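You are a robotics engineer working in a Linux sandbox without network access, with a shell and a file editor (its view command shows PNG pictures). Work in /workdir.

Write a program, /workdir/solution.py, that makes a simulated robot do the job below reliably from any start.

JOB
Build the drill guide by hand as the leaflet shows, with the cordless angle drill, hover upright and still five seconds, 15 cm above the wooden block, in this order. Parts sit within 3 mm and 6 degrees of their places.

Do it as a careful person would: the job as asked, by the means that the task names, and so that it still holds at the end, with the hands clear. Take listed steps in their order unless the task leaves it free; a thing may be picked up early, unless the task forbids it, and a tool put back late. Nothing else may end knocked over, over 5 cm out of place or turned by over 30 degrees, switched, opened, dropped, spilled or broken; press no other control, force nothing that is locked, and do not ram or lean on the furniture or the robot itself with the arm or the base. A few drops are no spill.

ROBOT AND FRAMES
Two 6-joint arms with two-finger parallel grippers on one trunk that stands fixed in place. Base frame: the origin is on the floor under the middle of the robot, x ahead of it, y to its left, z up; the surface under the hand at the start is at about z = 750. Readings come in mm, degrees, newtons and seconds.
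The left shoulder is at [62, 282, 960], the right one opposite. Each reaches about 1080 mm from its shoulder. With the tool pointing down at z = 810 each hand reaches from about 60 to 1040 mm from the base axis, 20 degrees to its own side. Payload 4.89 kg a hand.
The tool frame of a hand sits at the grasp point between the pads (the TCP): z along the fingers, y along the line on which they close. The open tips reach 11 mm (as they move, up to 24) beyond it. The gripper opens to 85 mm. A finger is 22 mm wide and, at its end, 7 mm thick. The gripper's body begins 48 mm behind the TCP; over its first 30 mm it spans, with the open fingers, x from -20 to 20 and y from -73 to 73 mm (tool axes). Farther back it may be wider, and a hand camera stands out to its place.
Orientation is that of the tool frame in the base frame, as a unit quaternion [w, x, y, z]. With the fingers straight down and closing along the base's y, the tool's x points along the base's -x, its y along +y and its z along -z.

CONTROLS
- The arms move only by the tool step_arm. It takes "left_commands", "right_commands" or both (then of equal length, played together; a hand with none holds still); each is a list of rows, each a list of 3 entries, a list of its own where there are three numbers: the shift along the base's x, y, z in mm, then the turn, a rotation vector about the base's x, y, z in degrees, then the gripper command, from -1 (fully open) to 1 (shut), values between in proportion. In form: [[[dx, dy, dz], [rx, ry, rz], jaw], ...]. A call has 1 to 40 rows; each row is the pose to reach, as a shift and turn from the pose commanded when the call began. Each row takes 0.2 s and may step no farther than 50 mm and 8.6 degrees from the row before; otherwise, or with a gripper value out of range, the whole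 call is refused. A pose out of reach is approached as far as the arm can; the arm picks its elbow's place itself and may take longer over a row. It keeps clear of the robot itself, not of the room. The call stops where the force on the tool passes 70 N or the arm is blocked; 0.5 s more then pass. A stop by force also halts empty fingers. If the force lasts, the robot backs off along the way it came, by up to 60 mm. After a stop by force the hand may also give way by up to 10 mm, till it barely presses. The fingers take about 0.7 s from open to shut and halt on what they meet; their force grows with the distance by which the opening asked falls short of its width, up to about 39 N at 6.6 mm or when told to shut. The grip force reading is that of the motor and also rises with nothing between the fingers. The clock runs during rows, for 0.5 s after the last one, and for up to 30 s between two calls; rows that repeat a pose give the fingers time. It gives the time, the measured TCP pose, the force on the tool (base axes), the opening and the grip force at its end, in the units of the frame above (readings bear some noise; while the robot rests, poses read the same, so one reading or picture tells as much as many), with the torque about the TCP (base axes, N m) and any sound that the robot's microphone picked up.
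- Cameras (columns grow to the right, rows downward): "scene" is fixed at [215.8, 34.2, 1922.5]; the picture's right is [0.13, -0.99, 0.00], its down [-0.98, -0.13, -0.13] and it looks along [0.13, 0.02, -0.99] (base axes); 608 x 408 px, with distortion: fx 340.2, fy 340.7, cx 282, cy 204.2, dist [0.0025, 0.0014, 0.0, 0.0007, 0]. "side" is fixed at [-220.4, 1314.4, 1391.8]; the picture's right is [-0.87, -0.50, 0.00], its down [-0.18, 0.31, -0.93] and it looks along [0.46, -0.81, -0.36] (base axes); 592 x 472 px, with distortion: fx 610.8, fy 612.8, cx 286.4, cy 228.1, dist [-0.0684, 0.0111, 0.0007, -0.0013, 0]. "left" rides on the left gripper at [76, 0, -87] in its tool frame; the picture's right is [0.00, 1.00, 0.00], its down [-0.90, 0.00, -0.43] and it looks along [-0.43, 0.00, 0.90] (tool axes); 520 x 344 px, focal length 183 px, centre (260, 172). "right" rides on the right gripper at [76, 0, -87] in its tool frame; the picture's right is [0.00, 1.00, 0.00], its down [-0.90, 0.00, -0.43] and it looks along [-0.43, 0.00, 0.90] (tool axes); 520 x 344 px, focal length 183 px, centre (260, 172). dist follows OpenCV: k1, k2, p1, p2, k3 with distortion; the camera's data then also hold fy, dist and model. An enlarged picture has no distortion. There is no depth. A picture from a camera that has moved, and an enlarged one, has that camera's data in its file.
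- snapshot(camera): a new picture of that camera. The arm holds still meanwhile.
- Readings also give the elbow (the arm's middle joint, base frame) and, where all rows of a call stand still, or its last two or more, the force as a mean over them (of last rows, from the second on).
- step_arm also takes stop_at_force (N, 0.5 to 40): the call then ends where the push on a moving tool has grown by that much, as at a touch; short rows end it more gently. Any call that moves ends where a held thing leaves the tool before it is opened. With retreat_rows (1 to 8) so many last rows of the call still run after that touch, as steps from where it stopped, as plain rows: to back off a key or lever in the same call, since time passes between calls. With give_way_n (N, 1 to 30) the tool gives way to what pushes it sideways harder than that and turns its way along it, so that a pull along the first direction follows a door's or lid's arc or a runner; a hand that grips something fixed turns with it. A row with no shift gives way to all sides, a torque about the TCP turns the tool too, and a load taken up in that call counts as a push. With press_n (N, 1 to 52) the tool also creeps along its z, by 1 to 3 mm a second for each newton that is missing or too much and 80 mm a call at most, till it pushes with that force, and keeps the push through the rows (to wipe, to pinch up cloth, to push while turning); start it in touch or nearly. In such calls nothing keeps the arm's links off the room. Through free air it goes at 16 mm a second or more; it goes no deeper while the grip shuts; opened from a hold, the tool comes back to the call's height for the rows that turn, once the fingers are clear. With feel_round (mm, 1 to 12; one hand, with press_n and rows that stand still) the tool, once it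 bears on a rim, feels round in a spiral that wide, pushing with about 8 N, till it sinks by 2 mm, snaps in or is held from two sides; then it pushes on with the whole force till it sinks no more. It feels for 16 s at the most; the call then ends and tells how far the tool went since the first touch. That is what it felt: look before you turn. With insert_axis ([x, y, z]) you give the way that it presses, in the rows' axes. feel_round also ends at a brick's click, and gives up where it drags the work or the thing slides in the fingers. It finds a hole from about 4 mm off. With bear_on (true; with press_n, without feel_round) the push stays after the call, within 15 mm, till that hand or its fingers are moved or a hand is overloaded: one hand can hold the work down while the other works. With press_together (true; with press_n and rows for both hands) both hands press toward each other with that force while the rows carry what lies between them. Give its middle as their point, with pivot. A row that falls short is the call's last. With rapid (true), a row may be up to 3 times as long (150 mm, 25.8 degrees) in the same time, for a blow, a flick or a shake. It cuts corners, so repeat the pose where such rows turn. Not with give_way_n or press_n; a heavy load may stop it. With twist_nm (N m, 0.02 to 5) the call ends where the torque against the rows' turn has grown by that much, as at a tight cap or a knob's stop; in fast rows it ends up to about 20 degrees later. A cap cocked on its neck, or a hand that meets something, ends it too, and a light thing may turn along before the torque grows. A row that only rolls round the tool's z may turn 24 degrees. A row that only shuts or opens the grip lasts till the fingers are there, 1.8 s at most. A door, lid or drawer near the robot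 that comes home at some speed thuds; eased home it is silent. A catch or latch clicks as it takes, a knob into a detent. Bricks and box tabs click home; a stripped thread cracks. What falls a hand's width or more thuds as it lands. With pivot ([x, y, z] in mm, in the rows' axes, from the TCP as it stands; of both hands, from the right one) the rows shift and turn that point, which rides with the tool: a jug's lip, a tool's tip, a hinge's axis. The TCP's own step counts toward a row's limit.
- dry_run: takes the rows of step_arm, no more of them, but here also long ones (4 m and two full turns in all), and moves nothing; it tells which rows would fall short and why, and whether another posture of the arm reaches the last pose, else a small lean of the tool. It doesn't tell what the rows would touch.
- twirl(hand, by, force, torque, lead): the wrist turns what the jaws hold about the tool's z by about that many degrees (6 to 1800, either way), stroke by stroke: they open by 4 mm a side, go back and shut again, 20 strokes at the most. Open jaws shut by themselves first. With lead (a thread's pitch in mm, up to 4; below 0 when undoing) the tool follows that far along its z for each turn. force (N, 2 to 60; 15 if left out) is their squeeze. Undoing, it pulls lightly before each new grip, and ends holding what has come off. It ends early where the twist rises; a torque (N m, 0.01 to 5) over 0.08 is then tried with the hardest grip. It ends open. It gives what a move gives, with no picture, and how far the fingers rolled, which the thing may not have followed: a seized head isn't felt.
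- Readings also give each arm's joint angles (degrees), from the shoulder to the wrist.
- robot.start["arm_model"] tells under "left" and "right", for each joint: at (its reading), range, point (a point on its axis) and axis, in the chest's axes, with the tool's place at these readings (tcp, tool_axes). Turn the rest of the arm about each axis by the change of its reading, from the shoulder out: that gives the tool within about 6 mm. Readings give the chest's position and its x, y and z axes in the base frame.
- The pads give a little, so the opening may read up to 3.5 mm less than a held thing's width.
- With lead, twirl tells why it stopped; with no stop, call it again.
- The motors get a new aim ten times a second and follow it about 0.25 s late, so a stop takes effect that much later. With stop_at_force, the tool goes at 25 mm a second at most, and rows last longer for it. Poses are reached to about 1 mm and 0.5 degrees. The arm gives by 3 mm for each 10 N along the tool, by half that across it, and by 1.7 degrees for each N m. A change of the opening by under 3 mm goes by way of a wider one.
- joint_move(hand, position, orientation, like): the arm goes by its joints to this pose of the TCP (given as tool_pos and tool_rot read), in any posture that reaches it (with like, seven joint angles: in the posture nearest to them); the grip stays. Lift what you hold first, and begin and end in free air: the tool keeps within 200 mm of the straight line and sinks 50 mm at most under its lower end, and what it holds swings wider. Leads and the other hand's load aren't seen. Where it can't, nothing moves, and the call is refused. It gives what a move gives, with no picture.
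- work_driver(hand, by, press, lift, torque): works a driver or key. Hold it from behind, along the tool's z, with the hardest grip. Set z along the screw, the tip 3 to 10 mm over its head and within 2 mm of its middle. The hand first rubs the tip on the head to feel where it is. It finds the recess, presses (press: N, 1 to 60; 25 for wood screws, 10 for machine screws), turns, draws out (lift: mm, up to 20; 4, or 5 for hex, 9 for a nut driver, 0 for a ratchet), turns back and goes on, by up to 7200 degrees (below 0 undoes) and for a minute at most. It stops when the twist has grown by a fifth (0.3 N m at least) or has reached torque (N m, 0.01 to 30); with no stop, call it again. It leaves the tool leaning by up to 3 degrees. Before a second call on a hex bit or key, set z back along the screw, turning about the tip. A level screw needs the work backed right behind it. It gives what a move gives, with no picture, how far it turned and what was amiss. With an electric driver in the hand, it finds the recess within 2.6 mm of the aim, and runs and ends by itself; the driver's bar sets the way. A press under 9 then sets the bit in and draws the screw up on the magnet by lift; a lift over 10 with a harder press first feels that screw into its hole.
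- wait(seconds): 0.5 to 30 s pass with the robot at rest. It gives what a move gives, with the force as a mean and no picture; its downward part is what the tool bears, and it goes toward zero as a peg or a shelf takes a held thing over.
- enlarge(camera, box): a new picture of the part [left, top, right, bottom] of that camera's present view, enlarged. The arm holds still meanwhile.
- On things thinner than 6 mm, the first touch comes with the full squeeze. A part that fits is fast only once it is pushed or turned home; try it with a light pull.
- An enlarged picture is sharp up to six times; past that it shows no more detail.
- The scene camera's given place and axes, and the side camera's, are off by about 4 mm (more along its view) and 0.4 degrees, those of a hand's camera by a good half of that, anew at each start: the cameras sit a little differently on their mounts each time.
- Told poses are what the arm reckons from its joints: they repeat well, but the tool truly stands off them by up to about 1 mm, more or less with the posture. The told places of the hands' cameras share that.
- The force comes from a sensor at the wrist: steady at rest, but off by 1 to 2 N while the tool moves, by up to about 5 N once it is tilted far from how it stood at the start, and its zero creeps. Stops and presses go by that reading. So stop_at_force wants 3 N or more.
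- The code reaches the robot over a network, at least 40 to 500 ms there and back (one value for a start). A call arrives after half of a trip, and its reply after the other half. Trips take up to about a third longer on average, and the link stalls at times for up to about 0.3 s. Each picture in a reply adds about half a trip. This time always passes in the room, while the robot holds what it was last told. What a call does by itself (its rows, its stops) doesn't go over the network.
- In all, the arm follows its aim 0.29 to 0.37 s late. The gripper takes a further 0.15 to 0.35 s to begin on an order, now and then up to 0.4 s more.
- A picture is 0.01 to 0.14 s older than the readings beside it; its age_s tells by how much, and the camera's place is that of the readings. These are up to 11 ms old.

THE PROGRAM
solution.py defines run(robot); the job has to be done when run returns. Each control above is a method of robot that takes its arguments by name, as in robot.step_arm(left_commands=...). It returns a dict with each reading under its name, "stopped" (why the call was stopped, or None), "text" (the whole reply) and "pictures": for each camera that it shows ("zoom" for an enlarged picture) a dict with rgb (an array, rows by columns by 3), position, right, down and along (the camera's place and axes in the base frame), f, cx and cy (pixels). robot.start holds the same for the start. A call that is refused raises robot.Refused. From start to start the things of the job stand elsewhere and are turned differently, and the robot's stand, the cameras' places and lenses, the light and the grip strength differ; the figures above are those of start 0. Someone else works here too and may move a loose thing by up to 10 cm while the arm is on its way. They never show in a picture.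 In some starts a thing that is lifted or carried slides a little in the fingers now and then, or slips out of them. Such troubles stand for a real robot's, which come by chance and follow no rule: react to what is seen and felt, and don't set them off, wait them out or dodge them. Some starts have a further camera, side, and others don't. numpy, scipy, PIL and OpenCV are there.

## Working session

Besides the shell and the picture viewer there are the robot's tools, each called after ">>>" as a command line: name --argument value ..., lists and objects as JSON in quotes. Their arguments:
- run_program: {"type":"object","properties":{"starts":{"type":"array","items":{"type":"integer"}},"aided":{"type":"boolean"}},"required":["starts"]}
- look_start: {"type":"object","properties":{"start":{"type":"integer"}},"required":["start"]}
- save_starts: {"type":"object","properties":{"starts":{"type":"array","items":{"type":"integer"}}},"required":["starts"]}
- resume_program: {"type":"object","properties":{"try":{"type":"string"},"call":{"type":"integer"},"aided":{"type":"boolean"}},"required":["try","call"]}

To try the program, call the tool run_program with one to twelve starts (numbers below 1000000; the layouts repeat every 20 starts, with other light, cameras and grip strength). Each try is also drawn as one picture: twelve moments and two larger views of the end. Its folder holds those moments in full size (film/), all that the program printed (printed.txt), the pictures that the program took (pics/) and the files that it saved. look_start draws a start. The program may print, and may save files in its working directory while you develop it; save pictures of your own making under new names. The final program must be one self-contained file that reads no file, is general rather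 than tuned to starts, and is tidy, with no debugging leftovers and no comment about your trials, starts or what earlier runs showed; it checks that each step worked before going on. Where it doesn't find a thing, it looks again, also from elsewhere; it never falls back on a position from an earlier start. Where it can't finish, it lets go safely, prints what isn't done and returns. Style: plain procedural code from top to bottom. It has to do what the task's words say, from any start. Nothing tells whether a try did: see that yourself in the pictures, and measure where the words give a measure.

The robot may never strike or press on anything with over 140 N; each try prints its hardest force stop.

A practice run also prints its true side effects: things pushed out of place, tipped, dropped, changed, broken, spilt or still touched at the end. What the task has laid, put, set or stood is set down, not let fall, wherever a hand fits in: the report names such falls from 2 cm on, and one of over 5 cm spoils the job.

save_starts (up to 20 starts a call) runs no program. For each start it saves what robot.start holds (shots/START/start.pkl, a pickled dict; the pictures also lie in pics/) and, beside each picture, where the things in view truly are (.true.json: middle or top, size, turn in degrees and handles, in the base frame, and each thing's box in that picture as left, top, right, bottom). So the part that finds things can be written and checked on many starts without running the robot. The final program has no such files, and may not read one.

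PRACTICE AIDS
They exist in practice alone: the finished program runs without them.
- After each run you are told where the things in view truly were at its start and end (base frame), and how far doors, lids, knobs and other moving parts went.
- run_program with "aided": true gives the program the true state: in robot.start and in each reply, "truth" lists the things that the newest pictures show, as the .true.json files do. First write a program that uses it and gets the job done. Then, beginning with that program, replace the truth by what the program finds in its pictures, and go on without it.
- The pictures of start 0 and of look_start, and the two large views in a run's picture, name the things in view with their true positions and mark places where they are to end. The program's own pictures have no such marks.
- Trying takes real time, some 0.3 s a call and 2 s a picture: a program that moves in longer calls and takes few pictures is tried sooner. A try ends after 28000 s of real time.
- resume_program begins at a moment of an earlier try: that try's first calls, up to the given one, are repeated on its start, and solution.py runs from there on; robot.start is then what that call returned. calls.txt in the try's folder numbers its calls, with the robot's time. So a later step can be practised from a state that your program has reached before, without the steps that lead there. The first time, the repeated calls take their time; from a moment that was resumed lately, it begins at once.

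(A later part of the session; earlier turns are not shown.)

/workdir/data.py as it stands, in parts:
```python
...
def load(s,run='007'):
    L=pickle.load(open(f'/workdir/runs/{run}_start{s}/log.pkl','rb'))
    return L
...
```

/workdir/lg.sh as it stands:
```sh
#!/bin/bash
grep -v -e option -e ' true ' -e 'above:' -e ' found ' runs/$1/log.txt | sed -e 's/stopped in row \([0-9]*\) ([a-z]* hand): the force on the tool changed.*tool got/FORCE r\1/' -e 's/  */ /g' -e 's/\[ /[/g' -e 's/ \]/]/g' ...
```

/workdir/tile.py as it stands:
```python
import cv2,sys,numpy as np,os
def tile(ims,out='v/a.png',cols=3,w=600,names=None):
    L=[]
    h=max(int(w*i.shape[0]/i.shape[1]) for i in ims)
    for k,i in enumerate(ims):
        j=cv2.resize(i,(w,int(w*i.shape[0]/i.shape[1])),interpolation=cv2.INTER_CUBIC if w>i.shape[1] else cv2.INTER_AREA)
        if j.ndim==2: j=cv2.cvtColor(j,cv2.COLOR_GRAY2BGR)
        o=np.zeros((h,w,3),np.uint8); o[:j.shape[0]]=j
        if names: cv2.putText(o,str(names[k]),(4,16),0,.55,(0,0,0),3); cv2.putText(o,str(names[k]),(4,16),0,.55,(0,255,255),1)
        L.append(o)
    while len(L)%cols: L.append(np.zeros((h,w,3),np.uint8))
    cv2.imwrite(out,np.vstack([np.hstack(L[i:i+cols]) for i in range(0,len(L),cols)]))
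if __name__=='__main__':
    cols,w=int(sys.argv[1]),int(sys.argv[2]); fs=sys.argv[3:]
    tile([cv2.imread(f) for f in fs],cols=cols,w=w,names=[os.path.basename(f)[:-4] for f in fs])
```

>>> run_program --starts '[55,57,54,60,61,64,65,66,70,71,68,73]' --aided true

```text
start 55: the program ran to its end; ended at 528 s after 223 calls; force stops 0; side effects: none; picture: runs/013_start55/film.png
truly, at the start (base frame, mm): guide post middle [569.0, -99.0, 799.0], turned -146.0 degrees; guide post middle [537.0, -265.0, 799.0], turned 26.0 degrees; guide bar middle [298.0, -11.0, 772.0], turned 98.0 degrees; gold drill bushing middle [620.0, -198.0, 779.0], turned -6.0 degrees; black drill bushing middle [467.0, -10.0, 779.0], turned -22.0 degrees; gold drill bushing middle [576.0, -148.0, 779.0], turned 46.0 degrees; cordless angle drill middle [728.0, -38.0, 956.0], turned -65.0 degrees; wooden block middle [585.0, 110.0, 806.0], turned -85.0 degrees; gold drill bit middle [755.0, -95.0, 1074.0], turned -35.0 degrees; drill chuck middle [737.0, -56.0, 1074.0], turned to -0.0 degrees (shut 0.0, open 360.0); drill direction switch middle [725.0, -30.0, 974.0], slid to -0.0 (shut -5.0, open 5.0); drill trigger middle [730.0, -42.0, 941.0], slid to -0.0 (shut 0.0, open 7.0); bar clamp middle [424.0, 255.0, 681.0], turned 152.0 degrees; guide parts board middle [385.0, -110.0, 781.0], turned -90.0 degrees; drill guide leaflet middle [563.0, 557.0, 883.0], turned -80.0 degrees; plywood sheet middle [582.0, -59.0, 756.0], turned 90.0 degrees
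truly, at the end (base frame, mm): guide post middle [492.0, 89.0, 858.0], turned -126.0 degrees; guide post middle [644.0, 103.0, 858.0], turned 1.0 degrees; guide bar middle [568.0, 96.0, 878.0], turned -175.0 degrees; gold drill bushing middle [530.0, 93.0, 880.0], turned -16.0 degrees; black drill bushing middle [569.0, 96.0, 880.0], turned -2.0 degrees; gold drill bushing middle [606.0, 100.0, 880.0], turned 65.0 degrees; cordless angle drill middle [728.0, -38.0, 956.0], turned -65.0 degrees; wooden block middle [585.0, 110.0, 806.0], turned -85.0 degrees; drill guide leaflet middle [563.0, 557.0, 883.0], turned -80.0 degrees
truly, parts that move: drill chuck turns from 0 (shut) to 360 (open) degrees: -0 at the start, -0 to -0 on the way, 0 at the end; drill direction switch slides from -5 (shut) to 5 (open) mm: -0 at the start, -0 to -0 on the way, 0 at the end; drill trigger slides from 0 (shut) to 7 (open) mm: -0 at the start, -0 to -0 on the way, -0 at the end; sliding clamp jaw slides from 0 (shut) to 135 (open) mm: 41.7 at the start, 41.7 to 41.7 on the way, 41.7 at the end
The guide is built, and the drill has hovered over the block.

start 57: the program ran to its end; ended at 546 s after 242 calls; force stops 0; side effects: none; picture: runs/013_start57/film.png
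truly, at the start (base frame, mm): guide post middle [534.0, 4.0, 799.0], turned 124.0 degrees; guide post middle [638.0, 48.0, 799.0], turned 15.0 degrees; guide bar middle [331.0, 42.0, 785.0], turned -77.0 degrees; gold drill bushing middle [586.0, 45.0, 779.0], turned -42.0 degrees; black drill bushing middle [484.0, -101.0, 779.0], turned -114.0 degrees; gold drill bushing middle [626.0, -27.0, 779.0], turned 147.0 degrees; cordless angle drill middle [728.0, 62.0, 956.0], turned -65.0 degrees; wooden block middle [556.0, 258.0, 806.0], turned 90.0 degrees; gold drill bit middle [755.0, 5.0, 1074.0], turned -36.0 degrees; drill chuck middle [737.0, 44.0, 1074.0], turned to 0.0 degrees (shut 0.0, open 360.0); bar clamp middle [424.0, 355.0, 681.0], turned 152.0 degrees; drill direction switch middle [725.0, 70.0, 974.0], slid to -0.0 (shut -5.0, open 5.0); drill trigger middle [730.0, 58.0, 941.0], slid to -0.0 (shut 0.0, open 7.0)
truly, at the end (base frame, mm): guide post middle [651.0, 269.0, 858.0], turned 139.0 degrees; guide post middle [499.0, 270.0, 858.0], turned 89.0 degrees; guide bar middle [576.0, 270.0, 878.0], turned 0.0 degrees; gold drill bushing middle [538.0, 270.0, 880.0], turned 22.0 degrees; black drill bushing middle [576.0, 269.0, 880.0], turned -69.0 degrees; gold drill bushing middle [614.0, 270.0, 880.0], turned -153.0 degrees; cordless angle drill middle [728.0, 62.0, 956.0], turned -65.0 degrees; wooden block middle [557.0, 257.0, 806.0], turned 90.0 degrees; drill guide leaflet middle [523.0, 644.0, 883.0], turned -90.0 degrees
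truly, parts that move: drill chuck turns from 0 (shut) to 360 (open) degrees: 0 at the start, 0 to 0 on the way, 0 at the end; drill direction switch slides from -5 (shut) to 5 (open) mm: -0 at the start, -0 to -0 on the way, 0 at the end; drill trigger slides from 0 (shut) to 7 (open) mm: -0 at the start, -0 to -0 on the way, -0 at the end; sliding clamp jaw slides from 0 (shut) to 135 (open) mm: 41.7 at the start, 41.7 to 41.7 on the way, 41.7 at the end; clamp pump lever turns from 0 (shut) to 19 (open) degrees: -0 at the start, -0 to -0 on the way, -0 at the end
Trouble: the gold bushing isn't where it was seen
The guide is built, and the drill has hovered over the block.

start 54: the program ran to its end; ended at 687 s after 252 calls; force stops 0; side effects: none; picture: runs/013_start54/film.png
truly, at the start (base frame, mm): guide post middle [534.0, -86.0, 799.0], turned 140.0 degrees; guide post middle [439.0, -24.0, 799.0], turned 81.0 degrees; guide bar middle [314.0, -188.0, 783.0], turned -94.0 degrees; gold drill bushing middle [444.0, -268.0, 779.0], turned -23.0 degrees; black drill bushing middle [419.0, -76.0, 779.0], turned -140.0 degrees; gold drill bushing middle [421.0, -206.0, 779.0], turned -113.0 degrees; cordless angle drill middle [678.0, -38.0, 956.0], turned -65.0 degrees; wooden block middle [506.0, 158.0, 806.0], turned 90.0 degrees; gold drill bit middle [705.0, -95.0, 1074.0], turned -35.0 degrees; drill chuck middle [687.0, -56.0, 1074.0], turned to -0.0 degrees (shut 0.0, open 360.0); drill direction switch middle [675.0, -30.0, 974.0], slid to -0.0 (shut -5.0, open 5.0); drill trigger middle [680.0, -42.0, 941.0], slid to -0.0 (shut 0.0, open 7.0); masking tape strip middle [752.0, 359.0, 750.0], turned 170.0 degrees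; plywood sheet middle [532.0, -59.0, 756.0], turned 90.0 degrees; two amp-hour battery pack middle [679.0, -40.0, 798.0], turned -65.0 degrees; drill guide leaflet middle [518.0, 521.0, 883.0], turned -86.0 degrees
truly, at the end (base frame, mm): guide post middle [449.0, 170.0, 858.0], turned 155.0 degrees; guide post middle [601.0, 169.0, 858.0], turned 81.0 degrees; guide bar middle [526.0, 169.0, 878.0], turned 0.0 degrees; gold drill bushing middle [487.0, 169.0, 880.0], turned 36.0 degrees; black drill bushing middle [526.0, 169.0, 880.0], turned -95.0 degrees; gold drill bushing middle [564.0, 168.0, 880.0], turned -68.0 degrees; cordless angle drill middle [678.0, -38.0, 956.0], turned -65.0 degrees; wooden block middle [507.0, 157.0, 806.0], turned 90.0 degrees; drill guide leaflet middle [518.0, 521.0, 883.0], turned -86.0 degrees
truly, parts that move: drill chuck turns from 0 (shut) to 360 (open) degrees: -0 at the start, -0 to -0 on the way, 0 at the end; drill direction switch slides from -5 (shut) to 5 (open) mm: -0 at the start, -0 to -0 on the way, 0 at the end; drill trigger slides from 0 (shut) to 7 (open) mm: -0 at the start, -0 to -0 on the way, -0 at the end; sliding clamp jaw slides from 0 (shut) to 135 (open) mm: 41.7 at the start, 41.7 to 41.7 on the way, 41.7 at the end; clamp pump lever turns from 0 (shut) to 19 (open) degrees: -0 at the start, -0 to -0 on the way, -0 at the end
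Trouble: the black bushing slipped out
The guide is built, and the drill has hovered over the block.

start 60: the program ran to its end; ended at 799 s after 307 calls; force stops 0; side effects: none; picture: runs/013_start60/film.png
truly, at the start (base frame, mm): guide post middle [508.0, -100.0, 773.0], turned 77.0 degrees; guide post middle [611.0, 62.0, 799.0], turned -45.0 degrees; guide bar middle [323.0, -183.0, 779.0], turned 63.0 degrees; gold drill bushing middle [475.0, 55.0, 779.0], turned -26.0 degrees; black drill bushing middle [422.0, 88.0, 779.0], turned 149.0 degrees; gold drill bushing middle [465.0, -145.0, 779.0], turned -77.0 degrees; cordless angle drill middle [728.0, 12.0, 956.0], turned -65.0 degrees; wooden block middle [556.0, 208.0, 806.0], turned 90.0 degrees; gold drill bit middle [755.0, -45.0, 1074.0], turned -35.0 degrees; drill chuck middle [737.0, -6.0, 1074.0], turned to -0.0 degrees (shut 0.0, open 360.0); drill direction switch middle [725.0, 20.0, 974.0], slid to -0.0 (shut -5.0, open 5.0); drill trigger middle [730.0, 8.0, 941.0], slid to -0.0 (shut 0.0, open 7.0); plywood sheet middle [582.0, -9.0, 756.0], turned 90.0 degrees; two amp-hour battery pack middle [729.0, 10.0, 798.0], turned -65.0 degrees; guide parts board middle [385.0, -60.0, 781.0], turned -90.0 degrees; bar clamp middle [424.0, 305.0, 681.0], turned 152.0 degrees
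truly, at the end (base frame, mm): guide post middle [498.0, 220.0, 858.0], turned -135.0 degrees; guide post middle [651.0, 220.0, 858.0], turned -30.0 degrees; guide bar middle [575.0, 220.0, 878.0], turned 180.0 degrees; gold drill bushing middle [613.0, 219.0, 880.0], turned 29.0 degrees; black drill bushing middle [575.0, 220.0, 880.0], turned 143.0 degrees; gold drill bushing middle [537.0, 219.0, 880.0], turned -30.0 degrees; cordless angle drill middle [729.0, 13.0, 956.0], turned -63.0 degrees; wooden block middle [557.0, 208.0, 806.0], turned 90.0 degrees; drill guide leaflet middle [569.0, 572.0, 883.0], turned -92.0 degrees
truly, parts that move: drill chuck turns from 0 (shut) to 360 (open) degrees: -0 at the start, -0 to -0 on the way, -0 at the end; drill direction switch slides from -5 (shut) to 5 (open) mm: -0 at the start, -0 to -0 on the way, 0 at the end; drill trigger slides from 0 (shut) to 7 (open) mm: -0 at the start, -0 to -0 on the way, -0 at the end; sliding clamp jaw slides from 0 (shut) to 135 (open) mm: 41.7 at the start, 41.7 to 41.7 on the way, 41.7 at the end; clamp pump lever turns from 0 (shut) to 19 (open) degrees: -0 at the start, -0 to -0 on the way, -0 at the end
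Trouble: the bar slipped out
Trouble: the fingers missed the gold bushing
Trouble: the gold bushing slipped out
The guide is built, and the drill has hovered over the block.

start 61: the program ran to its end; ended at 470 s after 219 calls; force stops 0; side effects: none; picture: runs/013_start61/film.png
truly, at the start (base frame, mm): guide post middle [561.0, -54.0, 799.0], turned -66.0 degrees; guide post middle [672.0, 175.0, 799.0], turned 5.0 degrees; guide bar middle [319.0, 108.0, 777.0], turned -102.0 degrees; gold drill bushing middle [474.0, -104.0, 779.0], turned 36.0 degrees; black drill bushing middle [521.0, 65.0, 779.0], turned -179.0 degrees; gold drill bushing middle [596.0, 175.0, 779.0], turned 91.0 degrees; cordless angle drill middle [728.0, 62.0, 956.0], turned -65.0 degrees; wooden block middle [556.0, 258.0, 806.0], turned 90.0 degrees; gold drill bit middle [755.0, 5.0, 1074.0], turned -36.0 degrees; drill chuck middle [737.0, 44.0, 1074.0], turned to -0.0 degrees (shut 0.0, open 360.0); drill direction switch middle [725.0, 70.0, 974.0], slid to -0.0 (shut -5.0, open 5.0); drill trigger middle [730.0, 58.0, 941.0], slid to -0.0 (shut 0.0, open 7.0); bar clamp middle [424.0, 355.0, 681.0], turned 152.0 degrees; guide parts board middle [385.0, -10.0, 781.0], turned -90.0 degrees; plywood sheet middle [582.0, 41.0, 756.0], turned 90.0 degrees
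truly, at the end (base frame, mm): guide post middle [650.0, 270.0, 858.0], turned -44.0 degrees; guide post middle [499.0, 270.0, 858.0], turned 17.0 degrees; guide bar middle [575.0, 270.0, 878.0], turned 180.0 degrees; gold drill bushing middle [613.0, 270.0, 880.0], turned 81.0 degrees; black drill bushing middle [574.0, 270.0, 880.0], turned -135.0 degrees; gold drill bushing middle [537.0, 271.0, 880.0], turned 60.0 degrees; cordless angle drill middle [727.0, 61.0, 956.0], turned -65.0 degrees; wooden block middle [557.0, 257.0, 806.0], turned 90.0 degrees
truly, parts that move: drill chuck turns from 0 (shut) to 360 (open) degrees: -0 at the start, -0 to -0 on the way, 0 at the end; drill direction switch slides from -5 (shut) to 5 (open) mm: -0 at the start, -0 to -0 on the way, 0 at the end; drill trigger slides from 0 (shut) to 7 (open) mm: -0 at the start, -0 to -0 on the way, -0 at the end; sliding clamp jaw slides from 0 (shut) to 135 (open) mm: 41.7 at the start, 41.7 to 41.7 on the way, 41.7 at the end; clamp pump lever turns from 0 (shut) to 19 (open) degrees: -0 at the start, -0 to -0 on the way, -0 at the end
The guide is built, and the drill has hovered over the block.

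start 64: the program ran to its end; ended at 703 s after 297 calls; force stops 0; side effects: none; picture: runs/013_start64/film.png
truly, at the start (base frame, mm): guide post middle [505.0, -46.0, 799.0], turned 167.0 degrees; guide post middle [451.0, 7.0, 799.0], turned 46.0 degrees; guide bar middle [337.0, -92.0, 784.0], turned -113.0 degrees; gold drill bushing middle [720.0, 25.0, 779.0], turned -84.0 degrees; black drill bushing middle [579.0, 5.0, 779.0], turned 64.0 degrees; gold drill bushing middle [501.0, -156.0, 779.0], turned -178.0 degrees; cordless angle drill middle [728.0, -88.0, 956.0], turned -65.0 degrees; wooden block middle [556.0, 108.0, 806.0], turned 90.0 degrees; gold drill bit middle [755.0, -145.0, 1074.0], turned -36.0 degrees; drill chuck middle [737.0, -106.0, 1074.0], turned to -0.0 degrees (shut 0.0, open 360.0); drill direction switch middle [725.0, -80.0, 974.0], slid to -0.0 (shut -5.0, open 5.0); drill guide leaflet middle [608.0, 437.0, 883.0], turned -90.0 degrees; bar clamp middle [424.0, 205.0, 681.0], turned 152.0 degrees; masking tape strip middle [802.0, 309.0, 750.0], turned 170.0 degrees; guide parts board middle [385.0, -160.0, 781.0], turned -90.0 degrees; masking tape strip middle [812.0, 407.0, 750.0], turned 172.0 degrees
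truly, at the end (base frame, mm): guide post middle [650.0, 119.0, 858.0], turned -160.0 degrees; guide post middle [498.0, 120.0, 858.0], turned 61.0 degrees; guide bar middle [574.0, 119.0, 878.0], turned 180.0 degrees; gold drill bushing middle [612.0, 119.0, 880.0], turned -123.0 degrees; black drill bushing middle [573.0, 119.0, 880.0], turned 109.0 degrees; gold drill bushing middle [536.0, 119.0, 880.0], turned 179.0 degrees; cordless angle drill middle [727.0, -89.0, 956.0], turned -62.0 degrees; wooden block middle [557.0, 107.0, 806.0], turned 90.0 degrees
truly, parts that move: drill chuck turns from 0 (shut) to 360 (open) degrees: -0 at the start, -0 to -0 on the way, 0 at the end; drill direction switch slides from -5 (shut) to 5 (open) mm: -0 at the start, -0 to -0 on the way, 0 at the end; drill trigger slides from 0 (shut) to 7 (open) mm: -0 at the start, -0 to -0 on the way, -0 at the end; sliding clamp jaw slides from 0 (shut) to 135 (open) mm: 41.7 at the start, 41.7 to 41.7 on the way, 41.7 at the end
Trouble: the gold bushing slipped out
The guide is built, and the drill has hovered over the block.

start 65: the program did not end by itself; ended at 482 s after 213 calls; force stops 0; side effects: none; picture: runs/013_start65/film.png
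truly, at the start (base frame, mm): guide post middle [660.0, 98.0, 799.0], turned -29.0 degrees; guide post middle [628.0, -69.0, 799.0], turned 177.0 degrees; guide bar middle [374.0, 22.0, 776.0], turned -142.0 degrees; gold drill bushing middle [711.0, -9.0, 779.0], turned 172.0 degrees; black drill bushing middle [721.0, 85.0, 779.0], turned -109.0 degrees; gold drill bushing middle [739.0, -62.0, 779.0], turned 90.0 degrees; cordless angle drill middle [806.0, -153.0, 956.0], turned -110.0 degrees; wooden block middle [823.0, 107.0, 806.0], turned 45.0 degrees; gold drill bit middle [785.0, -212.0, 1074.0], turned -80.0 degrees; drill chuck middle [800.0, -172.0, 1074.0], turned to -0.0 degrees (shut 0.0, open 360.0); drill direction switch middle [809.0, -145.0, 974.0], slid to -0.0 (shut -5.0, open 5.0); drill trigger middle [805.0, -157.0, 941.0], slid to -0.0 (shut 0.0, open 7.0); guide parts board middle [513.0, 39.0, 781.0], turned -135.0 degrees
truly, at the end (base frame, mm): guide post middle [898.0, 49.0, 858.0], turned -44.0 degrees; guide post middle [790.0, 156.0, 858.0], turned -153.0 degrees; guide bar middle [844.0, 103.0, 878.0], turned -45.0 degrees; gold drill bushing middle [817.0, 130.0, 880.0], turned 143.0 degrees; black drill bushing middle [844.0, 103.0, 880.0], turned -112.0 degrees; gold drill bushing middle [870.0, 76.0, 880.0], turned 75.0 degrees; cordless angle drill middle [806.0, -153.0, 1001.0], turned -110.0 degrees; wooden block middle [823.0, 107.0, 806.0], turned 45.0 degrees; drill trigger middle [804.0, -157.0, 986.0], slid to -0.0 (shut 0.0, open 7.0); two amp-hour battery pack middle [806.0, -155.0, 843.0], turned -110.0 degrees; drill chuck middle [798.0, -172.0, 1119.0], turned to 0.0 degrees (shut 0.0, open 360.0);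 gold drill bit middle [783.0, -213.0, 1119.0], turned 7.0 degrees; plywood sheet middle [688.0, -64.0, 756.0], turned 45.0 degrees; guide parts board middle [513.0, 39.0, 781.0], turned -135.0 degrees; masking tape strip middle [1139.0, 76.0, 750.0], turned 125.0 degrees; bar clamp middle [798.0, 269.0, 681.0], turned 107.0 degrees
truly, parts that move: drill chuck turns from 0 (shut) to 360 (open) degrees: -0 at the start, -0 to -0 on the way, 0 at the end; drill direction switch slides from -5 (shut) to 5 (open) mm: -0 at the start, -0 to -0 on the way, -0 at the end; drill trigger slides from 0 (shut) to 7 (open) mm: -0 at the start, -0 to -0 on the way, -0 at the end; sliding clamp jaw slides from 0 (shut) to 135 (open) mm: 41.7 at the start, 41.7 to 41.7 on the way, 41.7 at the end; clamp release button slides from 0 (shut) to 5 (open) mm: -0 at the start, -0 to -0 on the way, -0 at the end; clamp pump lever turns from 0 (shut) to 19 (open) degrees: -0 at the start, -0 to -0 on the way, -0 at the end

start 66: the program ran to its end; ended at 655 s after 277 calls; force stops 0; side effects: none; picture: runs/013_start66/film.png
truly, at the start (base frame, mm): guide post middle [484.0, -34.0, 799.0], turned -2.0 degrees; guide post middle [501.0, 114.0, 773.0], turned 90.0 degrees; guide bar middle [320.0, 44.0, 781.0], turned 118.0 degrees; gold drill bushing middle [490.0, 192.0, 779.0], turned -165.0 degrees; black drill bushing middle [500.0, 16.0, 779.0], turned -80.0 degrees; gold drill bushing middle [691.0, -31.0, 779.0], turned 15.0 degrees; cordless angle drill middle [728.0, 62.0, 956.0], turned -65.0 degrees; wooden block middle [701.0, 246.0, 806.0], turned -77.0 degrees; gold drill bit middle [755.0, 5.0, 1074.0], turned -37.0 degrees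; drill chuck middle [737.0, 44.0, 1074.0], turned to -0.0 degrees (shut 0.0, open 360.0); drill direction switch middle [725.0, 70.0, 974.0], slid to -0.0 (shut -5.0, open 5.0); drill trigger middle [730.0, 58.0, 941.0], slid to -0.0 (shut 0.0, open 7.0); bar clamp middle [424.0, 355.0, 681.0], turned 152.0 degrees; guide parts board middle [385.0, -10.0, 781.0], turned -90.0 degrees; plywood sheet middle [582.0, 41.0, 756.0], turned 90.0 degrees; two amp-hour battery pack middle [729.0, 60.0, 798.0], turned -65.0 degrees
truly, at the end (base frame, mm): guide post middle [761.0, 247.0, 858.0], turned 73.0 degrees; guide post middle [613.0, 213.0, 858.0], turned -152.0 degrees; guide bar middle [687.0, 230.0, 878.0], turned -167.0 degrees; gold drill bushing middle [725.0, 239.0, 880.0], turned -167.0 degrees; black drill bushing middle [687.0, 229.0, 880.0], turned -76.0 degrees; gold drill bushing middle [651.0, 221.0, 880.0], turned 43.0 degrees; cordless angle drill middle [728.0, 63.0, 956.0], turned -62.0 degrees; wooden block middle [701.0, 246.0, 806.0], turned -77.0 degrees; drill guide leaflet middle [560.0, 621.0, 883.0], turned -95.0 degrees
truly, parts that move: drill chuck turns from 0 (shut) to 360 (open) degrees: -0 at the start, -0 to -0 on the way, 0 at the end; drill direction switch slides from -5 (shut) to 5 (open) mm: -0 at the start, -0 to -0 on the way, 0 at the end; drill trigger slides from 0 (shut) to 7 (open) mm: -0 at the start, -0 to -0 on the way, -0 at the end; sliding clamp jaw slides from 0 (shut) to 135 (open) mm: 41.7 at the start, 41.7 to 41.7 on the way, 41.7 at the end
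Trouble: the post slipped out
The guide is built, and the drill has hovered over the block.

start 70: the program ran to its end; ended at 523 s after 220 calls; force stops 0; side effects: none; picture: runs/013_start70/film.png
truly, at the start (base frame, mm): guide post middle [511.0, -110.0, 799.0], turned 16.0 degrees; guide post middle [627.0, 114.0, 799.0], turned 153.0 degrees; guide bar middle [350.0, -60.0, 785.0], turned -90.0 degrees; gold drill bushing middle [518.0, 114.0, 779.0], turned 69.0 degrees; black drill bushing middle [602.0, 1.0, 779.0], turned -133.0 degrees; gold drill bushing middle [511.0, 33.0, 779.0], turned -79.0 degrees; cordless angle drill middle [728.0, 13.0, 956.0], turned -65.0 degrees; wooden block middle [556.0, 208.0, 806.0], turned 90.0 degrees; drill chuck middle [737.0, -6.0, 1074.0], turned to -0.0 degrees (shut 0.0, open 360.0); gold drill bit middle [755.0, -45.0, 1074.0], turned -36.0 degrees; drill direction switch middle [725.0, 20.0, 974.0], slid to -0.0 (shut -5.0, open 5.0); drill trigger middle [730.0, 9.0, 941.0], slid to -0.0 (shut 0.0, open 7.0); bar clamp middle [424.0, 305.0, 681.0], turned 152.0 degrees; guide parts board middle [385.0, -60.0, 781.0], turned -90.0 degrees; plywood sheet middle [582.0, -8.0, 756.0], turned 90.0 degrees; two amp-hour battery pack middle [729.0, 10.0, 798.0], turned -65.0 degrees
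truly, at the end (base frame, mm): guide post middle [650.0, 220.0, 858.0], turned 106.0 degrees; guide post middle [498.0, 220.0, 858.0], turned 168.0 degrees; guide bar middle [575.0, 220.0, 878.0], turned 0.0 degrees; gold drill bushing middle [537.0, 220.0, 880.0], turned 25.0 degrees; black drill bushing middle [575.0, 220.0, 880.0], turned -118.0 degrees; gold drill bushing middle [613.0, 220.0, 880.0], turned -34.0 degrees; cordless angle drill middle [728.0, 13.0, 956.0], turned -65.0 degrees; wooden block middle [556.0, 208.0, 806.0], turned 90.0 degrees; drill guide leaflet middle [536.0, 595.0, 883.0], turned -89.0 degrees
truly, parts that move: drill chuck turns from 0 (shut) to 360 (open) degrees: -0 at the start, -0 to -0 on the way, 0 at the end; drill direction switch slides from -5 (shut) to 5 (open) mm: -0 at the start, -0 to -0 on the way, 0 at the end; drill trigger slides from 0 (shut) to 7 (open) mm: -0 at the start, -0 to -0 on the way, -0 at the end; sliding clamp jaw slides from 0 (shut) to 135 (open) mm: 41.7 at the start, 41.7 to 41.7 on the way, 41.7 at the end; clamp pump lever turns from 0 (shut) to 19 (open) degrees: -0 at the start, -0 to -0 on the way, -0 at the end
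The guide is built, and the drill has hovered over the block.

start 71: the program ran to its end; ended at 619 s after 255 calls; force stops 0; side effects: none; picture: runs/013_start71/film.png
truly, at the start (base frame, mm): guide post middle [526.0, -116.0, 799.0], turned 55.0 degrees; guide post middle [579.0, -279.0, 799.0], turned -104.0 degrees; guide bar middle [289.0, -188.0, 785.0], turned 109.0 degrees; gold drill bushing middle [515.0, -227.0, 779.0], turned -59.0 degrees; black drill bushing middle [572.0, -64.0, 779.0], turned 126.0 degrees; gold drill bushing middle [406.0, -365.0, 771.0], turned -18.0 degrees; cordless angle drill middle [678.0, -137.0, 956.0], turned -65.0 degrees; wooden block middle [506.0, 58.0, 806.0], turned 90.0 degrees; gold drill bit middle [705.0, -195.0, 1074.0], turned -36.0 degrees; drill chuck middle [687.0, -156.0, 1074.0], turned to -0.0 degrees (shut 0.0, open 360.0); drill direction switch middle [675.0, -130.0, 974.0], slid to -0.0 (shut -5.0, open 5.0); drill trigger middle [680.0, -141.0, 941.0], slid to -0.0 (shut 0.0, open 7.0); two amp-hour battery pack middle [679.0, -140.0, 798.0], turned -65.0 degrees; bar clamp middle [374.0, 155.0, 681.0], turned 152.0 degrees; plywood sheet middle [532.0, -158.0, 756.0], turned 90.0 degrees; drill guide leaflet middle [486.0, 434.0, 883.0], turned -93.0 degrees
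truly, at the end (base frame, mm): guide post middle [601.0, 69.0, 858.0], turned 25.0 degrees; guide post middle [449.0, 70.0, 858.0], turned -73.0 degrees; guide bar middle [525.0, 70.0, 878.0], turned 179.0 degrees; gold drill bushing middle [563.0, 69.0, 880.0], turned -90.0 degrees; black drill bushing middle [526.0, 69.0, 880.0], turned 111.0 degrees; gold drill bushing middle [488.0, 70.0, 880.0], turned 90.0 degrees; cordless angle drill middle [678.0, -138.0, 956.0], turned -65.0 degrees; wooden block middle [507.0, 58.0, 806.0], turned 90.0 degrees; drill guide leaflet middle [486.0, 434.0, 883.0], turned -93.0 degrees
truly, parts that move: drill chuck turns from 0 (shut) to 360 (open) degrees: -0 at the start, -0 to -0 on the way, 0 at the end; drill direction switch slides from -5 (shut) to 5 (open) mm: -0 at the start, -0 to -0 on the way, 0 at the end; drill trigger slides from 0 (shut) to 7 (open) mm: -0 at the start, -0 to -0 on the way, -0 at the end; sliding clamp jaw slides from 0 (shut) to 135 (open) mm: 41.7 at the start, 41.7 to 41.7 on the way, 41.7 at the end
Trouble: the post slipped out
The guide is built, and the drill has hovered over the block.

start 68: the program ran to its end; ended at 697 s after 251 calls; force stops 0; side effects: none; picture: runs/013_start68/film.png
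truly, at the start (base frame, mm): guide post middle [537.0, -24.0, 799.0], turned 64.0 degrees; guide post middle [445.0, -36.0, 799.0], turned -139.0 degrees; guide bar middle [266.0, -275.0, 775.0], turned 104.0 degrees; gold drill bushing middle [623.0, -211.0, 779.0], turned -102.0 degrees; black drill bushing middle [420.0, -176.0, 779.0], turned -155.0 degrees; gold drill bushing middle [501.0, -263.0, 779.0], turned 140.0 degrees; cordless angle drill middle [678.0, -87.0, 956.0], turned -65.0 degrees; wooden block middle [506.0, 108.0, 806.0], turned 90.0 degrees; drill chuck middle [687.0, -106.0, 1074.0], turned to -0.0 degrees (shut 0.0, open 360.0); drill direction switch middle [675.0, -80.0, 974.0], slid to -0.0 (shut -5.0, open 5.0); gold drill bit middle [705.0, -145.0, 1074.0], turned -35.0 degrees; drill trigger middle [680.0, -91.0, 941.0], slid to -0.0 (shut 0.0, open 7.0); two amp-hour battery pack middle [679.0, -90.0, 798.0], turned -65.0 degrees; plywood sheet middle [532.0, -108.0, 756.0], turned 90.0 degrees; bar clamp middle [374.0, 205.0, 681.0], turned 152.0 degrees; guide parts board middle [335.0, -160.0, 781.0], turned -90.0 degrees
truly, at the end (base frame, mm): guide post middle [449.0, 119.0, 858.0], turned 91.0 degrees; guide post middle [601.0, 120.0, 858.0], turned -123.0 degrees; guide bar middle [525.0, 120.0, 878.0], turned -180.0 degrees; gold drill bushing middle [488.0, 120.0, 880.0], turned -11.0 degrees; black drill bushing middle [525.0, 121.0, 880.0], turned -169.0 degrees; gold drill bushing middle [564.0, 121.0, 880.0], turned -129.0 degrees; cordless angle drill middle [678.0, -88.0, 956.0], turned -65.0 degrees; wooden block middle [506.0, 108.0, 806.0], turned 90.0 degrees; drill guide leaflet middle [490.0, 486.0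, 883.0], turned -87.0 degrees
truly, parts that move: drill chuck turns from 0 (shut) to 360 (open) degrees: -0 at the start, -0 to -0 on the way, 0 at the end; drill direction switch slides from -5 (shut) to 5 (open) mm: -0 at the start, -0 to -0 on the way, -0 at the end; drill trigger slides from 0 (shut) to 7 (open) mm: -0 at the start, -0 to -0 on the way, -0 at the end; sliding clamp jaw slides from 0 (shut) to 135 (open) mm: 41.7 at the start, 41.7 to 41.7 on the way, 41.7 at the end; clamp pump lever turns from 0 (shut) to 19 (open) degrees: -0 at the start, -0 to -0 on the way, -0 at the end
Trouble: the gold bushing slipped out
The guide is built, and the drill has hovered over the block.

start 73: the program ran to its end; ended at 582 s after 256 calls; force stops 0; side effects: none; picture: runs/013_start73/film.png
truly, at the start (base frame, mm): guide post middle [382.0, -163.0, 799.0], turned 73.0 degrees; guide post middle [427.0, 12.0, 799.0], turned -45.0 degrees; guide bar middle [262.0, -35.0, 779.0], turned 95.0 degrees; gold drill bushing middle [560.0, 116.0, 779.0], turned -50.0 degrees; black drill bushing middle [494.0, 122.0, 779.0], turned 124.0 degrees; gold drill bushing middle [467.0, -12.0, 779.0], turned -173.0 degrees; cordless angle drill middle [678.0, 62.0, 956.0], turned -65.0 degrees; wooden block middle [455.0, 207.0, 806.0], turned -92.0 degrees; gold drill bit middle [705.0, 5.0, 1074.0], turned -34.0 degrees; drill chuck middle [687.0, 44.0, 1074.0], turned to -0.0 degrees (shut 0.0, open 360.0); drill direction switch middle [675.0, 70.0, 974.0], slid to -0.0 (shut -5.0, open 5.0); bar clamp middle [374.0, 355.0, 681.0], turned 152.0 degrees; drill guide leaflet middle [510.0, 657.0, 883.0], turned -100.0 degrees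; guide parts board middle [335.0, -10.0, 781.0], turned -90.0 degrees
truly, at the end (base frame, mm): guide post middle [361.0, 199.0, 858.0], turned 97.0 degrees; guide post middle [513.0, 193.0, 858.0], turned 44.0 degrees; guide bar middle [437.0, 196.0, 878.0], turned -2.0 degrees; gold drill bushing middle [400.0, 197.0, 880.0], turned -82.0 degrees; black drill bushing middle [438.0, 196.0, 880.0], turned 123.0 degrees; gold drill bushing middle [476.0, 195.0, 880.0], turned -144.0 degrees; cordless angle drill middle [678.0, 62.0, 956.0], turned -65.0 degrees; wooden block middle [455.0, 207.0, 806.0], turned -92.0 degrees; drill guide leaflet middle [510.0, 657.0, 883.0], turned -100.0 degrees
truly, parts that move: drill chuck turns from 0 (shut) to 360 (open) degrees: -0 at the start, -0 to -0 on the way, 0 at the end; drill direction switch slides from -5 (shut) to 5 (open) mm: -0 at the start, -0 to -0 on the way, 0 at the end; drill trigger slides from 0 (shut) to 7 (open) mm: -0 at the start, -0 to -0 on the way, -0 at the end; sliding clamp jaw slides from 0 (shut) to 135 (open) mm: 41.7 at the start, 41.7 to 41.7 on the way, 41.7 at the end
Trouble: the post slipped out
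The guide is built, and the drill has hovered over the block.
```

```bash
cd /workdir; ls runs/013_start65; cat runs/013_start65/printed.txt | tail -20; tail -12 runs/013_start65/calls.txt | cut -c1-250; free -m; nproc
```

```text
calls.txt
film
film.png
pics
printed.txt
solution.py
202 453.8 s enlarge
203 458.7 s step_arm
204 458.9 s enlarge
205 465.6 s step_arm
206 465.8 s snapshot
207 466.1 s snapshot
208 466.3 s snapshot
209 474.1 s wait
210 474.2 s enlarge
211 476.3 s enlarge
212 481.3 s step_arm
213 481.4 s enlarge
               total        used        free      shared  buff/cache   available
Mem:            3984         338        3569          13         306        3645
Swap:              0           0           0
2
```

```bash
cd /workdir && for s in 54 60 64 66 71 68 73; do echo "== $s"; ./lg.sh 013_start$s | grep -B7 -A0 TROUBLE | cut -c1-170; done
```

```text
== 54
 341 #59 take black left z [-0. -0. -1.] in part [0. 0. -1.] w 24 gap 8 cost 1.0 to 0
 350 #60 pre 0.75
 358 #60 width 23.6 29.0 [0.1, -0.2, 0.5]
 358 #61 held [0. 0.2 -0. 0. 0.1 -0.] 0.73 0.73 
 361 #62 held [-0. -0. -0. 0. -0.1 -0.] 0.83 0.83 
 367 #62 SOUND heard thud
 367 #62 stop: stopped in row 18 (left hand): the held thing left the tool; the commanded pose is now the measured one [71.8 21.5] [-0.3, -1.1, 0.5]
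 367 #62 TROUBLE the black slipped out
== 60
 268 #49 sits post [0.31 0.23 0.1] 0.0 0.68
 287 #51 loose bar (323.9 -183.3 778.8 y63.0 l5.9) 0.89 was (324.2 -185.3 778.1 y62.9 l5.2)
 287 #51 take bar left z [-0. 0.1 -0.99] in part [-0. 0. -1.] w 36.0 gap 7 cost 0.41 to 0
 295 #52 pre 0.92
 303 #52 width 36.0 37.7 [0.8, -0.9, 1.6]
 303 #53 held [-0.2 0.2 -0. 0. 0.2 0.1] 0.90 0.90 
 306 #53 stop: stopped in row 8 (left hand): the held thing left the tool; the commanded pose is now the measured one [1. 0.1] [0.0, 0.2, 1.8]
 306 #53 TROUBLE the bar slipped out
--
 505 #86 stop: FORCE r13 [4.1 0.4] [0.2, -0.7, 2.3]
 505 #86 down: miss [0.13 0.13 0.09] [0.2, -0.7, 2.3] before 1.6
 510 #87 sits gold [0.49 -0.03 0.02] 0.1 0.63
 521 #89 loose gold (465.7 -145.0 761.5) 0.72 was (466.1 -146.4 761.8)
 521 #89 take gold left z [-0. -0. -1.] in part [0. 0. -1.] w 20 gap 8 cost 1.14 to -1
 528 #90 pre 0.77
 536 #90 width 0.0 31.5 [-0.6, -0.3, 2.5]
 540 #90 TROUBLE the fingers missed the gold
--
 590 #98 loose gold (537.9 -142.3 767.2 y-177.7 l79.2) 0.69 was (538.3 -143.6 768.0 y-177.7 l80.1)
 590 #98 take gold left z [0.33 0.01 -0.94] in part [0.87 0. -0.5] w 20 gap 8 cost 5.16 to -1
 601 #99 pre 0.81
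 608 #99 width 19.5 34.3 [1.2, -0.2, 2.9]
 608 #100 held [0.1 -0.4 -0.3 0.1 0.4 -0.2] 0.68 0.68 
 612 #101 held [0.1 0. -0.1 0. 0.2 -0.] 0.70 0.71 
 615 #101 stop: stopped in row 8 (left hand): the held thing left the tool; the commanded pose is now the measured one [296. 49.2] [1.0, 0.6, 1.7]
 615 #101 TROUBLE the gold slipped out
== 64
 342 #67 take gold right z [-0. -0. -1.] in part [0. 0. -1.] w 20 gap 8 cost 1.03 to -1
 348 #68 pre 0.91
 355 #68 width 20.1 22.6 [0.1, 0.3, 0.5]
 355 #69 held [-0.4 -0.1 -0. -0. -0.3 0.] 0.78 0.79 
 358 #70 held [-0. 0. 0. -0. 0. -0.] 0.80 0.79 
 363 #70 SOUND heard thud
 363 #70 stop: stopped in row 17 (right hand): the held thing left the tool; the commanded pose is now the measured one [13.9 1.5] [1.6, 0.4, 0.7]
 363 #70 TROUBLE the gold slipped out
== 66
 263 #49 take post left z [0. -0. -1.] in part [0. 0. -1.] w 22 gap 8 cost 0.6 to -2
 277 #50 pre 0.84
 284 #50 width 21.5 33.3 [0.0, 0.7, 0.7]
 284 #51 held [-0. 0.1 -0.1 -0.2 0.3 0.] 0.74 0.74 
 286 #52 held [-0. 0.1 -0. -0.1 0. 0.] 0.77 0.77 
 291 #52 SOUND heard thud
 291 #52 stop: stopped in row 19 (left hand): the held thing left the tool; the commanded pose is now the measured one [225.4 22.] [-0.1, -0.1, 1.0]
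 291 #52 TROUBLE the post slipped out
== 71
 184 #41 sits post [-0.05 0.06 -0.15] 0.1 0.77
 196 #43 loose post (580.2 -279.7 761.8) 0.69 was (578.9 -280.4 761.8)
 196 #43 take post left z [0.18 -0.18 -0.97] in part [0.18 -0.18 -0.97] w 22 gap 8 cost 1.76 to -2
 207 #44 pre 0.82
 214 #44 width 22.1 27.3 [-0.3, -1.0, 0.8]
 214 #45 held [-0.1 -0.1 -0.2 0.2 0.2 -0.1] 0.73 0.73 
 217 #45 stop: stopped in row 8 (left hand): the held thing left the tool; the commanded pose is now the measured one [2.5 0.2] [0.4, -0.6, -0.3]
 217 #45 TROUBLE the post slipped out
== 68
 409 #67 take gold right z [0. 0. -1.] in part [0. 0. -1.] w 20 gap 8 cost 1.37 to -1
 420 #68 pre 0.92
 428 #68 width 20.1 21.6 [-0.3, 0.6, -0.4]
 428 #69 held [-0. -0.2 0.1 0.1 0. -0.] 0.78 0.79 
 431 #70 held [0. -0. 0.1 0. 0.1 -0.] 0.79 0.80 
 438 #70 SOUND heard thud
 438 #70 stop: stopped in row 22 (right hand): the held thing left the tool; the commanded pose is now the measured one [60.4 4.2] [-0.5, 0.5, -1.0]
 438 #70 TROUBLE the gold slipped out
== 73
 115 #33 spot post [382.5 -162.5 761.61] {} (383.2 -162.0 761.5) 0.68
 147 #35 loose post (426.0 12.0 761.5) 0.65 was (427.3 13.1 761.7)
 147 #35 take post left z [0. 0. -1.] in part [0. 0. -1.] w 22 gap 8 cost 0.81 to -2
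 154 #36 pre 0.8
 161 #36 width 21.2 32.4 [0.2, 0.3, 0.5]
 161 #37 held [-0.3 -0. -0.1 -0.3 0.1 0.] 0.77 0.76 
 164 #37 stop: stopped in row 8 (left hand): the held thing left the tool; the commanded pose is now the measured one [0.3 0.1] [0.2, -0.1, -0.3]
 164 #37 TROUBLE the post slipped out
```

```bash
cd /workdir && (dmesg 2>/dev/null | tail -5); cat /sys/fs/cgroup/memory.events 2>/dev/null; cat /sys/fs/cgroup/memory.peak 2>/dev/null; cat hov.py; cat dev.py; ls -la runs/013_start65/ runs/013_start61; du -sh runs; df -h /workdir | tail -1
```

```text
from dev import *
import sys
for f in sorted(sum([glob.glob(f'runs/{r}*/log.pkl') for r in sys.argv[1:]],[])):
    L=pickle.load(open(f,'rb'))['log']; out=[]
    for i,v in enumerate(L[:-1]):
        if v['tag']=='held drill':
            t=[t for t in v['truth'] or [] if t['name']=='cordless angle drill']; g=the(L[i+1],'drill')['grip']; p=v['tool']@g
            if t: out.append('%d z%d t%d/%.0f e%s'%(i,t[0]['foot_top_z'][0],t[0]['tilt'],lean_of(p),(carry(p,(-2.5,0,194))-t[0]['centre']).round().astype(int).tolist()))
    print(f[5:-8],' | '.join(out).replace(', ',','))
import glob,pickle,time,json
for f in sorted(glob.glob('/workdir/src/*.py')): exec(compile(open(f).read(),f,'exec'))
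from tile import tile
np.set_printoptions(suppress=True,precision=2,linewidth=200)
def draw(view,items,k=1.0,screens=(),gam=.7):
    im=cv2.resize((255*(view['rgb'][:,:,::-1]/255.)**gam).astype(np.uint8),None,fx=k,fy=k,interpolation=cv2.INTER_CUBIC)
    for n,(shape,pose) in enumerate(items):
        s=outline(shape,pose,view,screens)
        for p in (project(view,carry(pose,s[:,:3]))+.5)*k-.5:
            im[int(round(p[1])),int(round(p[0]))]=(255,0,0) if im[int(p[1]),int(p[0])].mean()>70 else (0,255,0)
    return im
runs/013_start61:
total 52004
drwxr-xr-x  4 agent agent     4096 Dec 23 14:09 .
drwxr-xr-x 57 agent agent     4096 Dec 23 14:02 ..
-rw-r--r--  1 agent agent     4350 Jan  1  1970 calls.txt
drwxr-xr-x  2 agent agent     4096 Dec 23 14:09 film
-rw-r--r--  1 agent agent  1593260 Jan  1  1970 film.png
-rw-r--r--  1 agent agent 51513786 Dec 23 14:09 log.pkl
-rw-r--r--  1 agent agent    11136 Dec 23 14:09 log.txt
drwxr-xr-x  2 agent agent    12288 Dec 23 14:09 pics
-rw-r--r--  1 agent agent       62 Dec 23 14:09 printed.txt
-rw-r--r--  1 agent agent    93752 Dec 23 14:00 solution.py

runs/013_start65/:
total 1724
drwxr-xr-x  4 agent agent    4096 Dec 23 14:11 .
drwxr-xr-x 57 agent agent    4096 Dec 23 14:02 ..
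-rw-r--r--  1 agent agent    4225 Jan  1  1970 calls.txt
drwxr-xr-x  2 agent agent    4096 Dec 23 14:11 film
-rw-r--r--  1 agent agent 1636588 Jan  1  1970 film.png
drwxr-xr-x  2 agent agent   12288 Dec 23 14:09 pics
-rw-r--r--  1 agent agent       0 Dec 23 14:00 printed.txt
-rw-r--r--  1 agent agent   93752 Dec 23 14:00 solution.py
3.4G	runs
/dev/vda        252G  5.1G   77G   7% /
```

View /workdir/runs/013_start65/film.png

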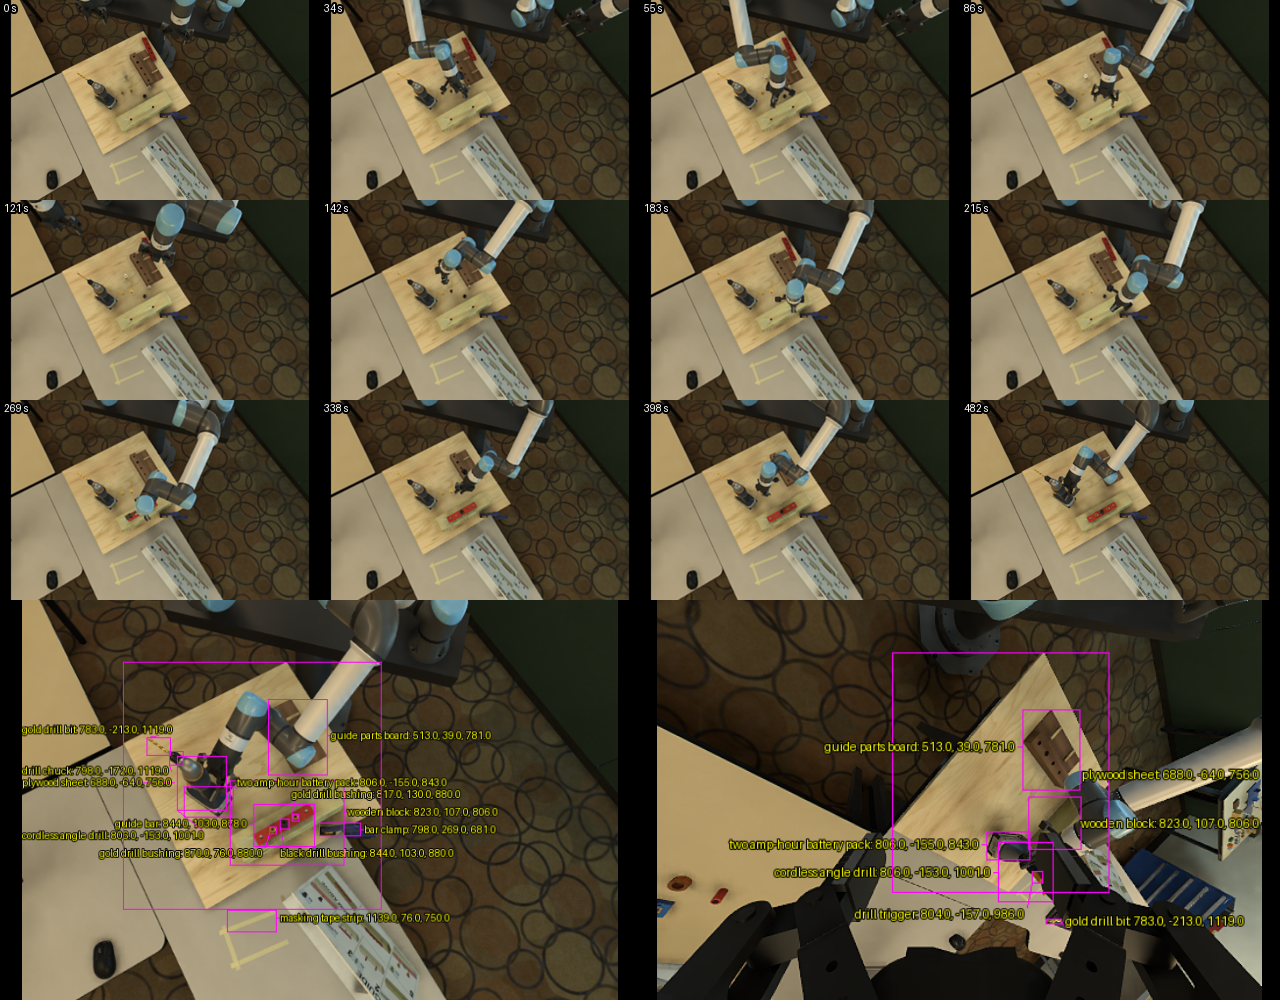

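```bash
cd /workdir && cat > t30.py <<'EOF'
from dev import *
import sys, tracemalloc
D=pickle.load(open(f'runs/{sys.argv[1]}/log.pkl','rb')); L=D['log']
def peak(name,f,*a):
    tracemalloc.start(); t=time.time(); r=f(*a); p=tracemalloc.get_traced_memory()[1]; tracemalloc.stop(); print(name,'%.0f MB %.1f s'%(p/1e6,time.time()-t)); return r
idx=[i for i,v in enumerate(L) if v['tag']=='held drill']
drill=dict(L[idx[0]]['held'],gripped=None)
for i in idx: peak('drill_in_hand',drill_in_hand,drill,L[i]); print(drill['note'], L[i]['rgb'].shape)
EOF
python3 t30.py 013_start61; python3 hov.py 013; ls runs/013_start65/pics | tail -4
```

```text
drill_in_hand 1018 MB 2.2 s
1.00 [0. 0. 0.] (344, 520, 3)
drill_in_hand 1018 MB 1.6 s
0.99 [0.  0.5 0. ] (344, 520, 3)
drill_in_hand 1018 MB 1.5 s
0.85 [0.5 1.  0. ] (344, 520, 3)
drill_in_hand 1018 MB 1.9 s
0.95 [0.5 1.  0. ] (344, 520, 3)
013_start54 103 z818 t0/0 e[1,2,0] | 104 z862 t0/0 e[1,2,-1] | 105 z1058 t0/0 e[1,1,0] | 107 z863 t0/0 e[1,2,0]
013_start55 90 z818 t0/0 e[0,-1,0] | 91 z862 t0/0 e[1,-1,0] | 92 z1056 t0/0 e[1,-1,0] | 94 z864 t0/0 e[1,-1,1]
013_start57 98 z818 t0/0 e[0,-1,0] | 99 z862 t0/0 e[-1,-1,1] | 100 z1057 t0/0 e[-1,0,1] | 102 z863 t0/0 e[0,-1,1]
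013_start60 122 z818 t0/0 e[1,1,0] | 123 z862 t0/0 e[1,1,-1] | 124 z1053 t1/0 e[0,0,-1] | 126 z864 t0/0 e[0,1,1]
013_start61 88 z818 t0/0 e[2,-1,0] | 89 z862 t0/0 e[2,0,1] | 90 z1057 t0/0 e[2,0,0] | 92 z863 t1/0 e[2,-1,-1]
013_start64 97 z818 t0/0 e[0,-1,0] | 98 z862 t0/0 e[1,-1,0] | 99 z862 t0/0 e[-1,0,0] | 114 z818 t0/0 e[0,0,0] | 115 z862 t0/0 e[1,0,0] | 116 z1051 t1/0 e[1,1,-1] | 118 z1057 t1/0 e[1,1,0] | 120 z863 t1/0 e[1,1,0]
013_start66 111 z818 t0/0 e[1,0,1] | 112 z862 t0/0 e[1,-1,1] | 113 z1056 t0/0 e[1,-1,1] | 115 z856 t1/0 e[-1,-1,2]
013_start68 101 z818 t0/0 e[-1,-1,1] | 102 z862 t0/0 e[-1,-1,2] | 103 z1057 t0/0 e[0,-1,1] | 105 z863 t0/0 e[-1,-1,2]
013_start70 88 z818 t0/0 e[2,0,-1] | 89 z862 t0/0 e[2,0,0] | 90 z1057 t0/0 e[2,0,0] | 92 z863 t0/0 e[2,0,0]
013_start71 104 z818 t0/0 e[0,-1,0] | 105 z862 t0/0 e[0,0,0] | 106 z1058 t0/0 e[1,0,0] | 108 z863 t0/0 e[1,0,-1]
013_start73 106 z818 t0/0 e[1,0,0] | 107 z862 t0/0 e[1,0,0] | 108 z1057 t0/1 e[6,4,-1] | 110 z865 t2/1 e[1,1,0]
248_zoom.json
248_zoom.png
250_zoom.json
250_zoom.png
```

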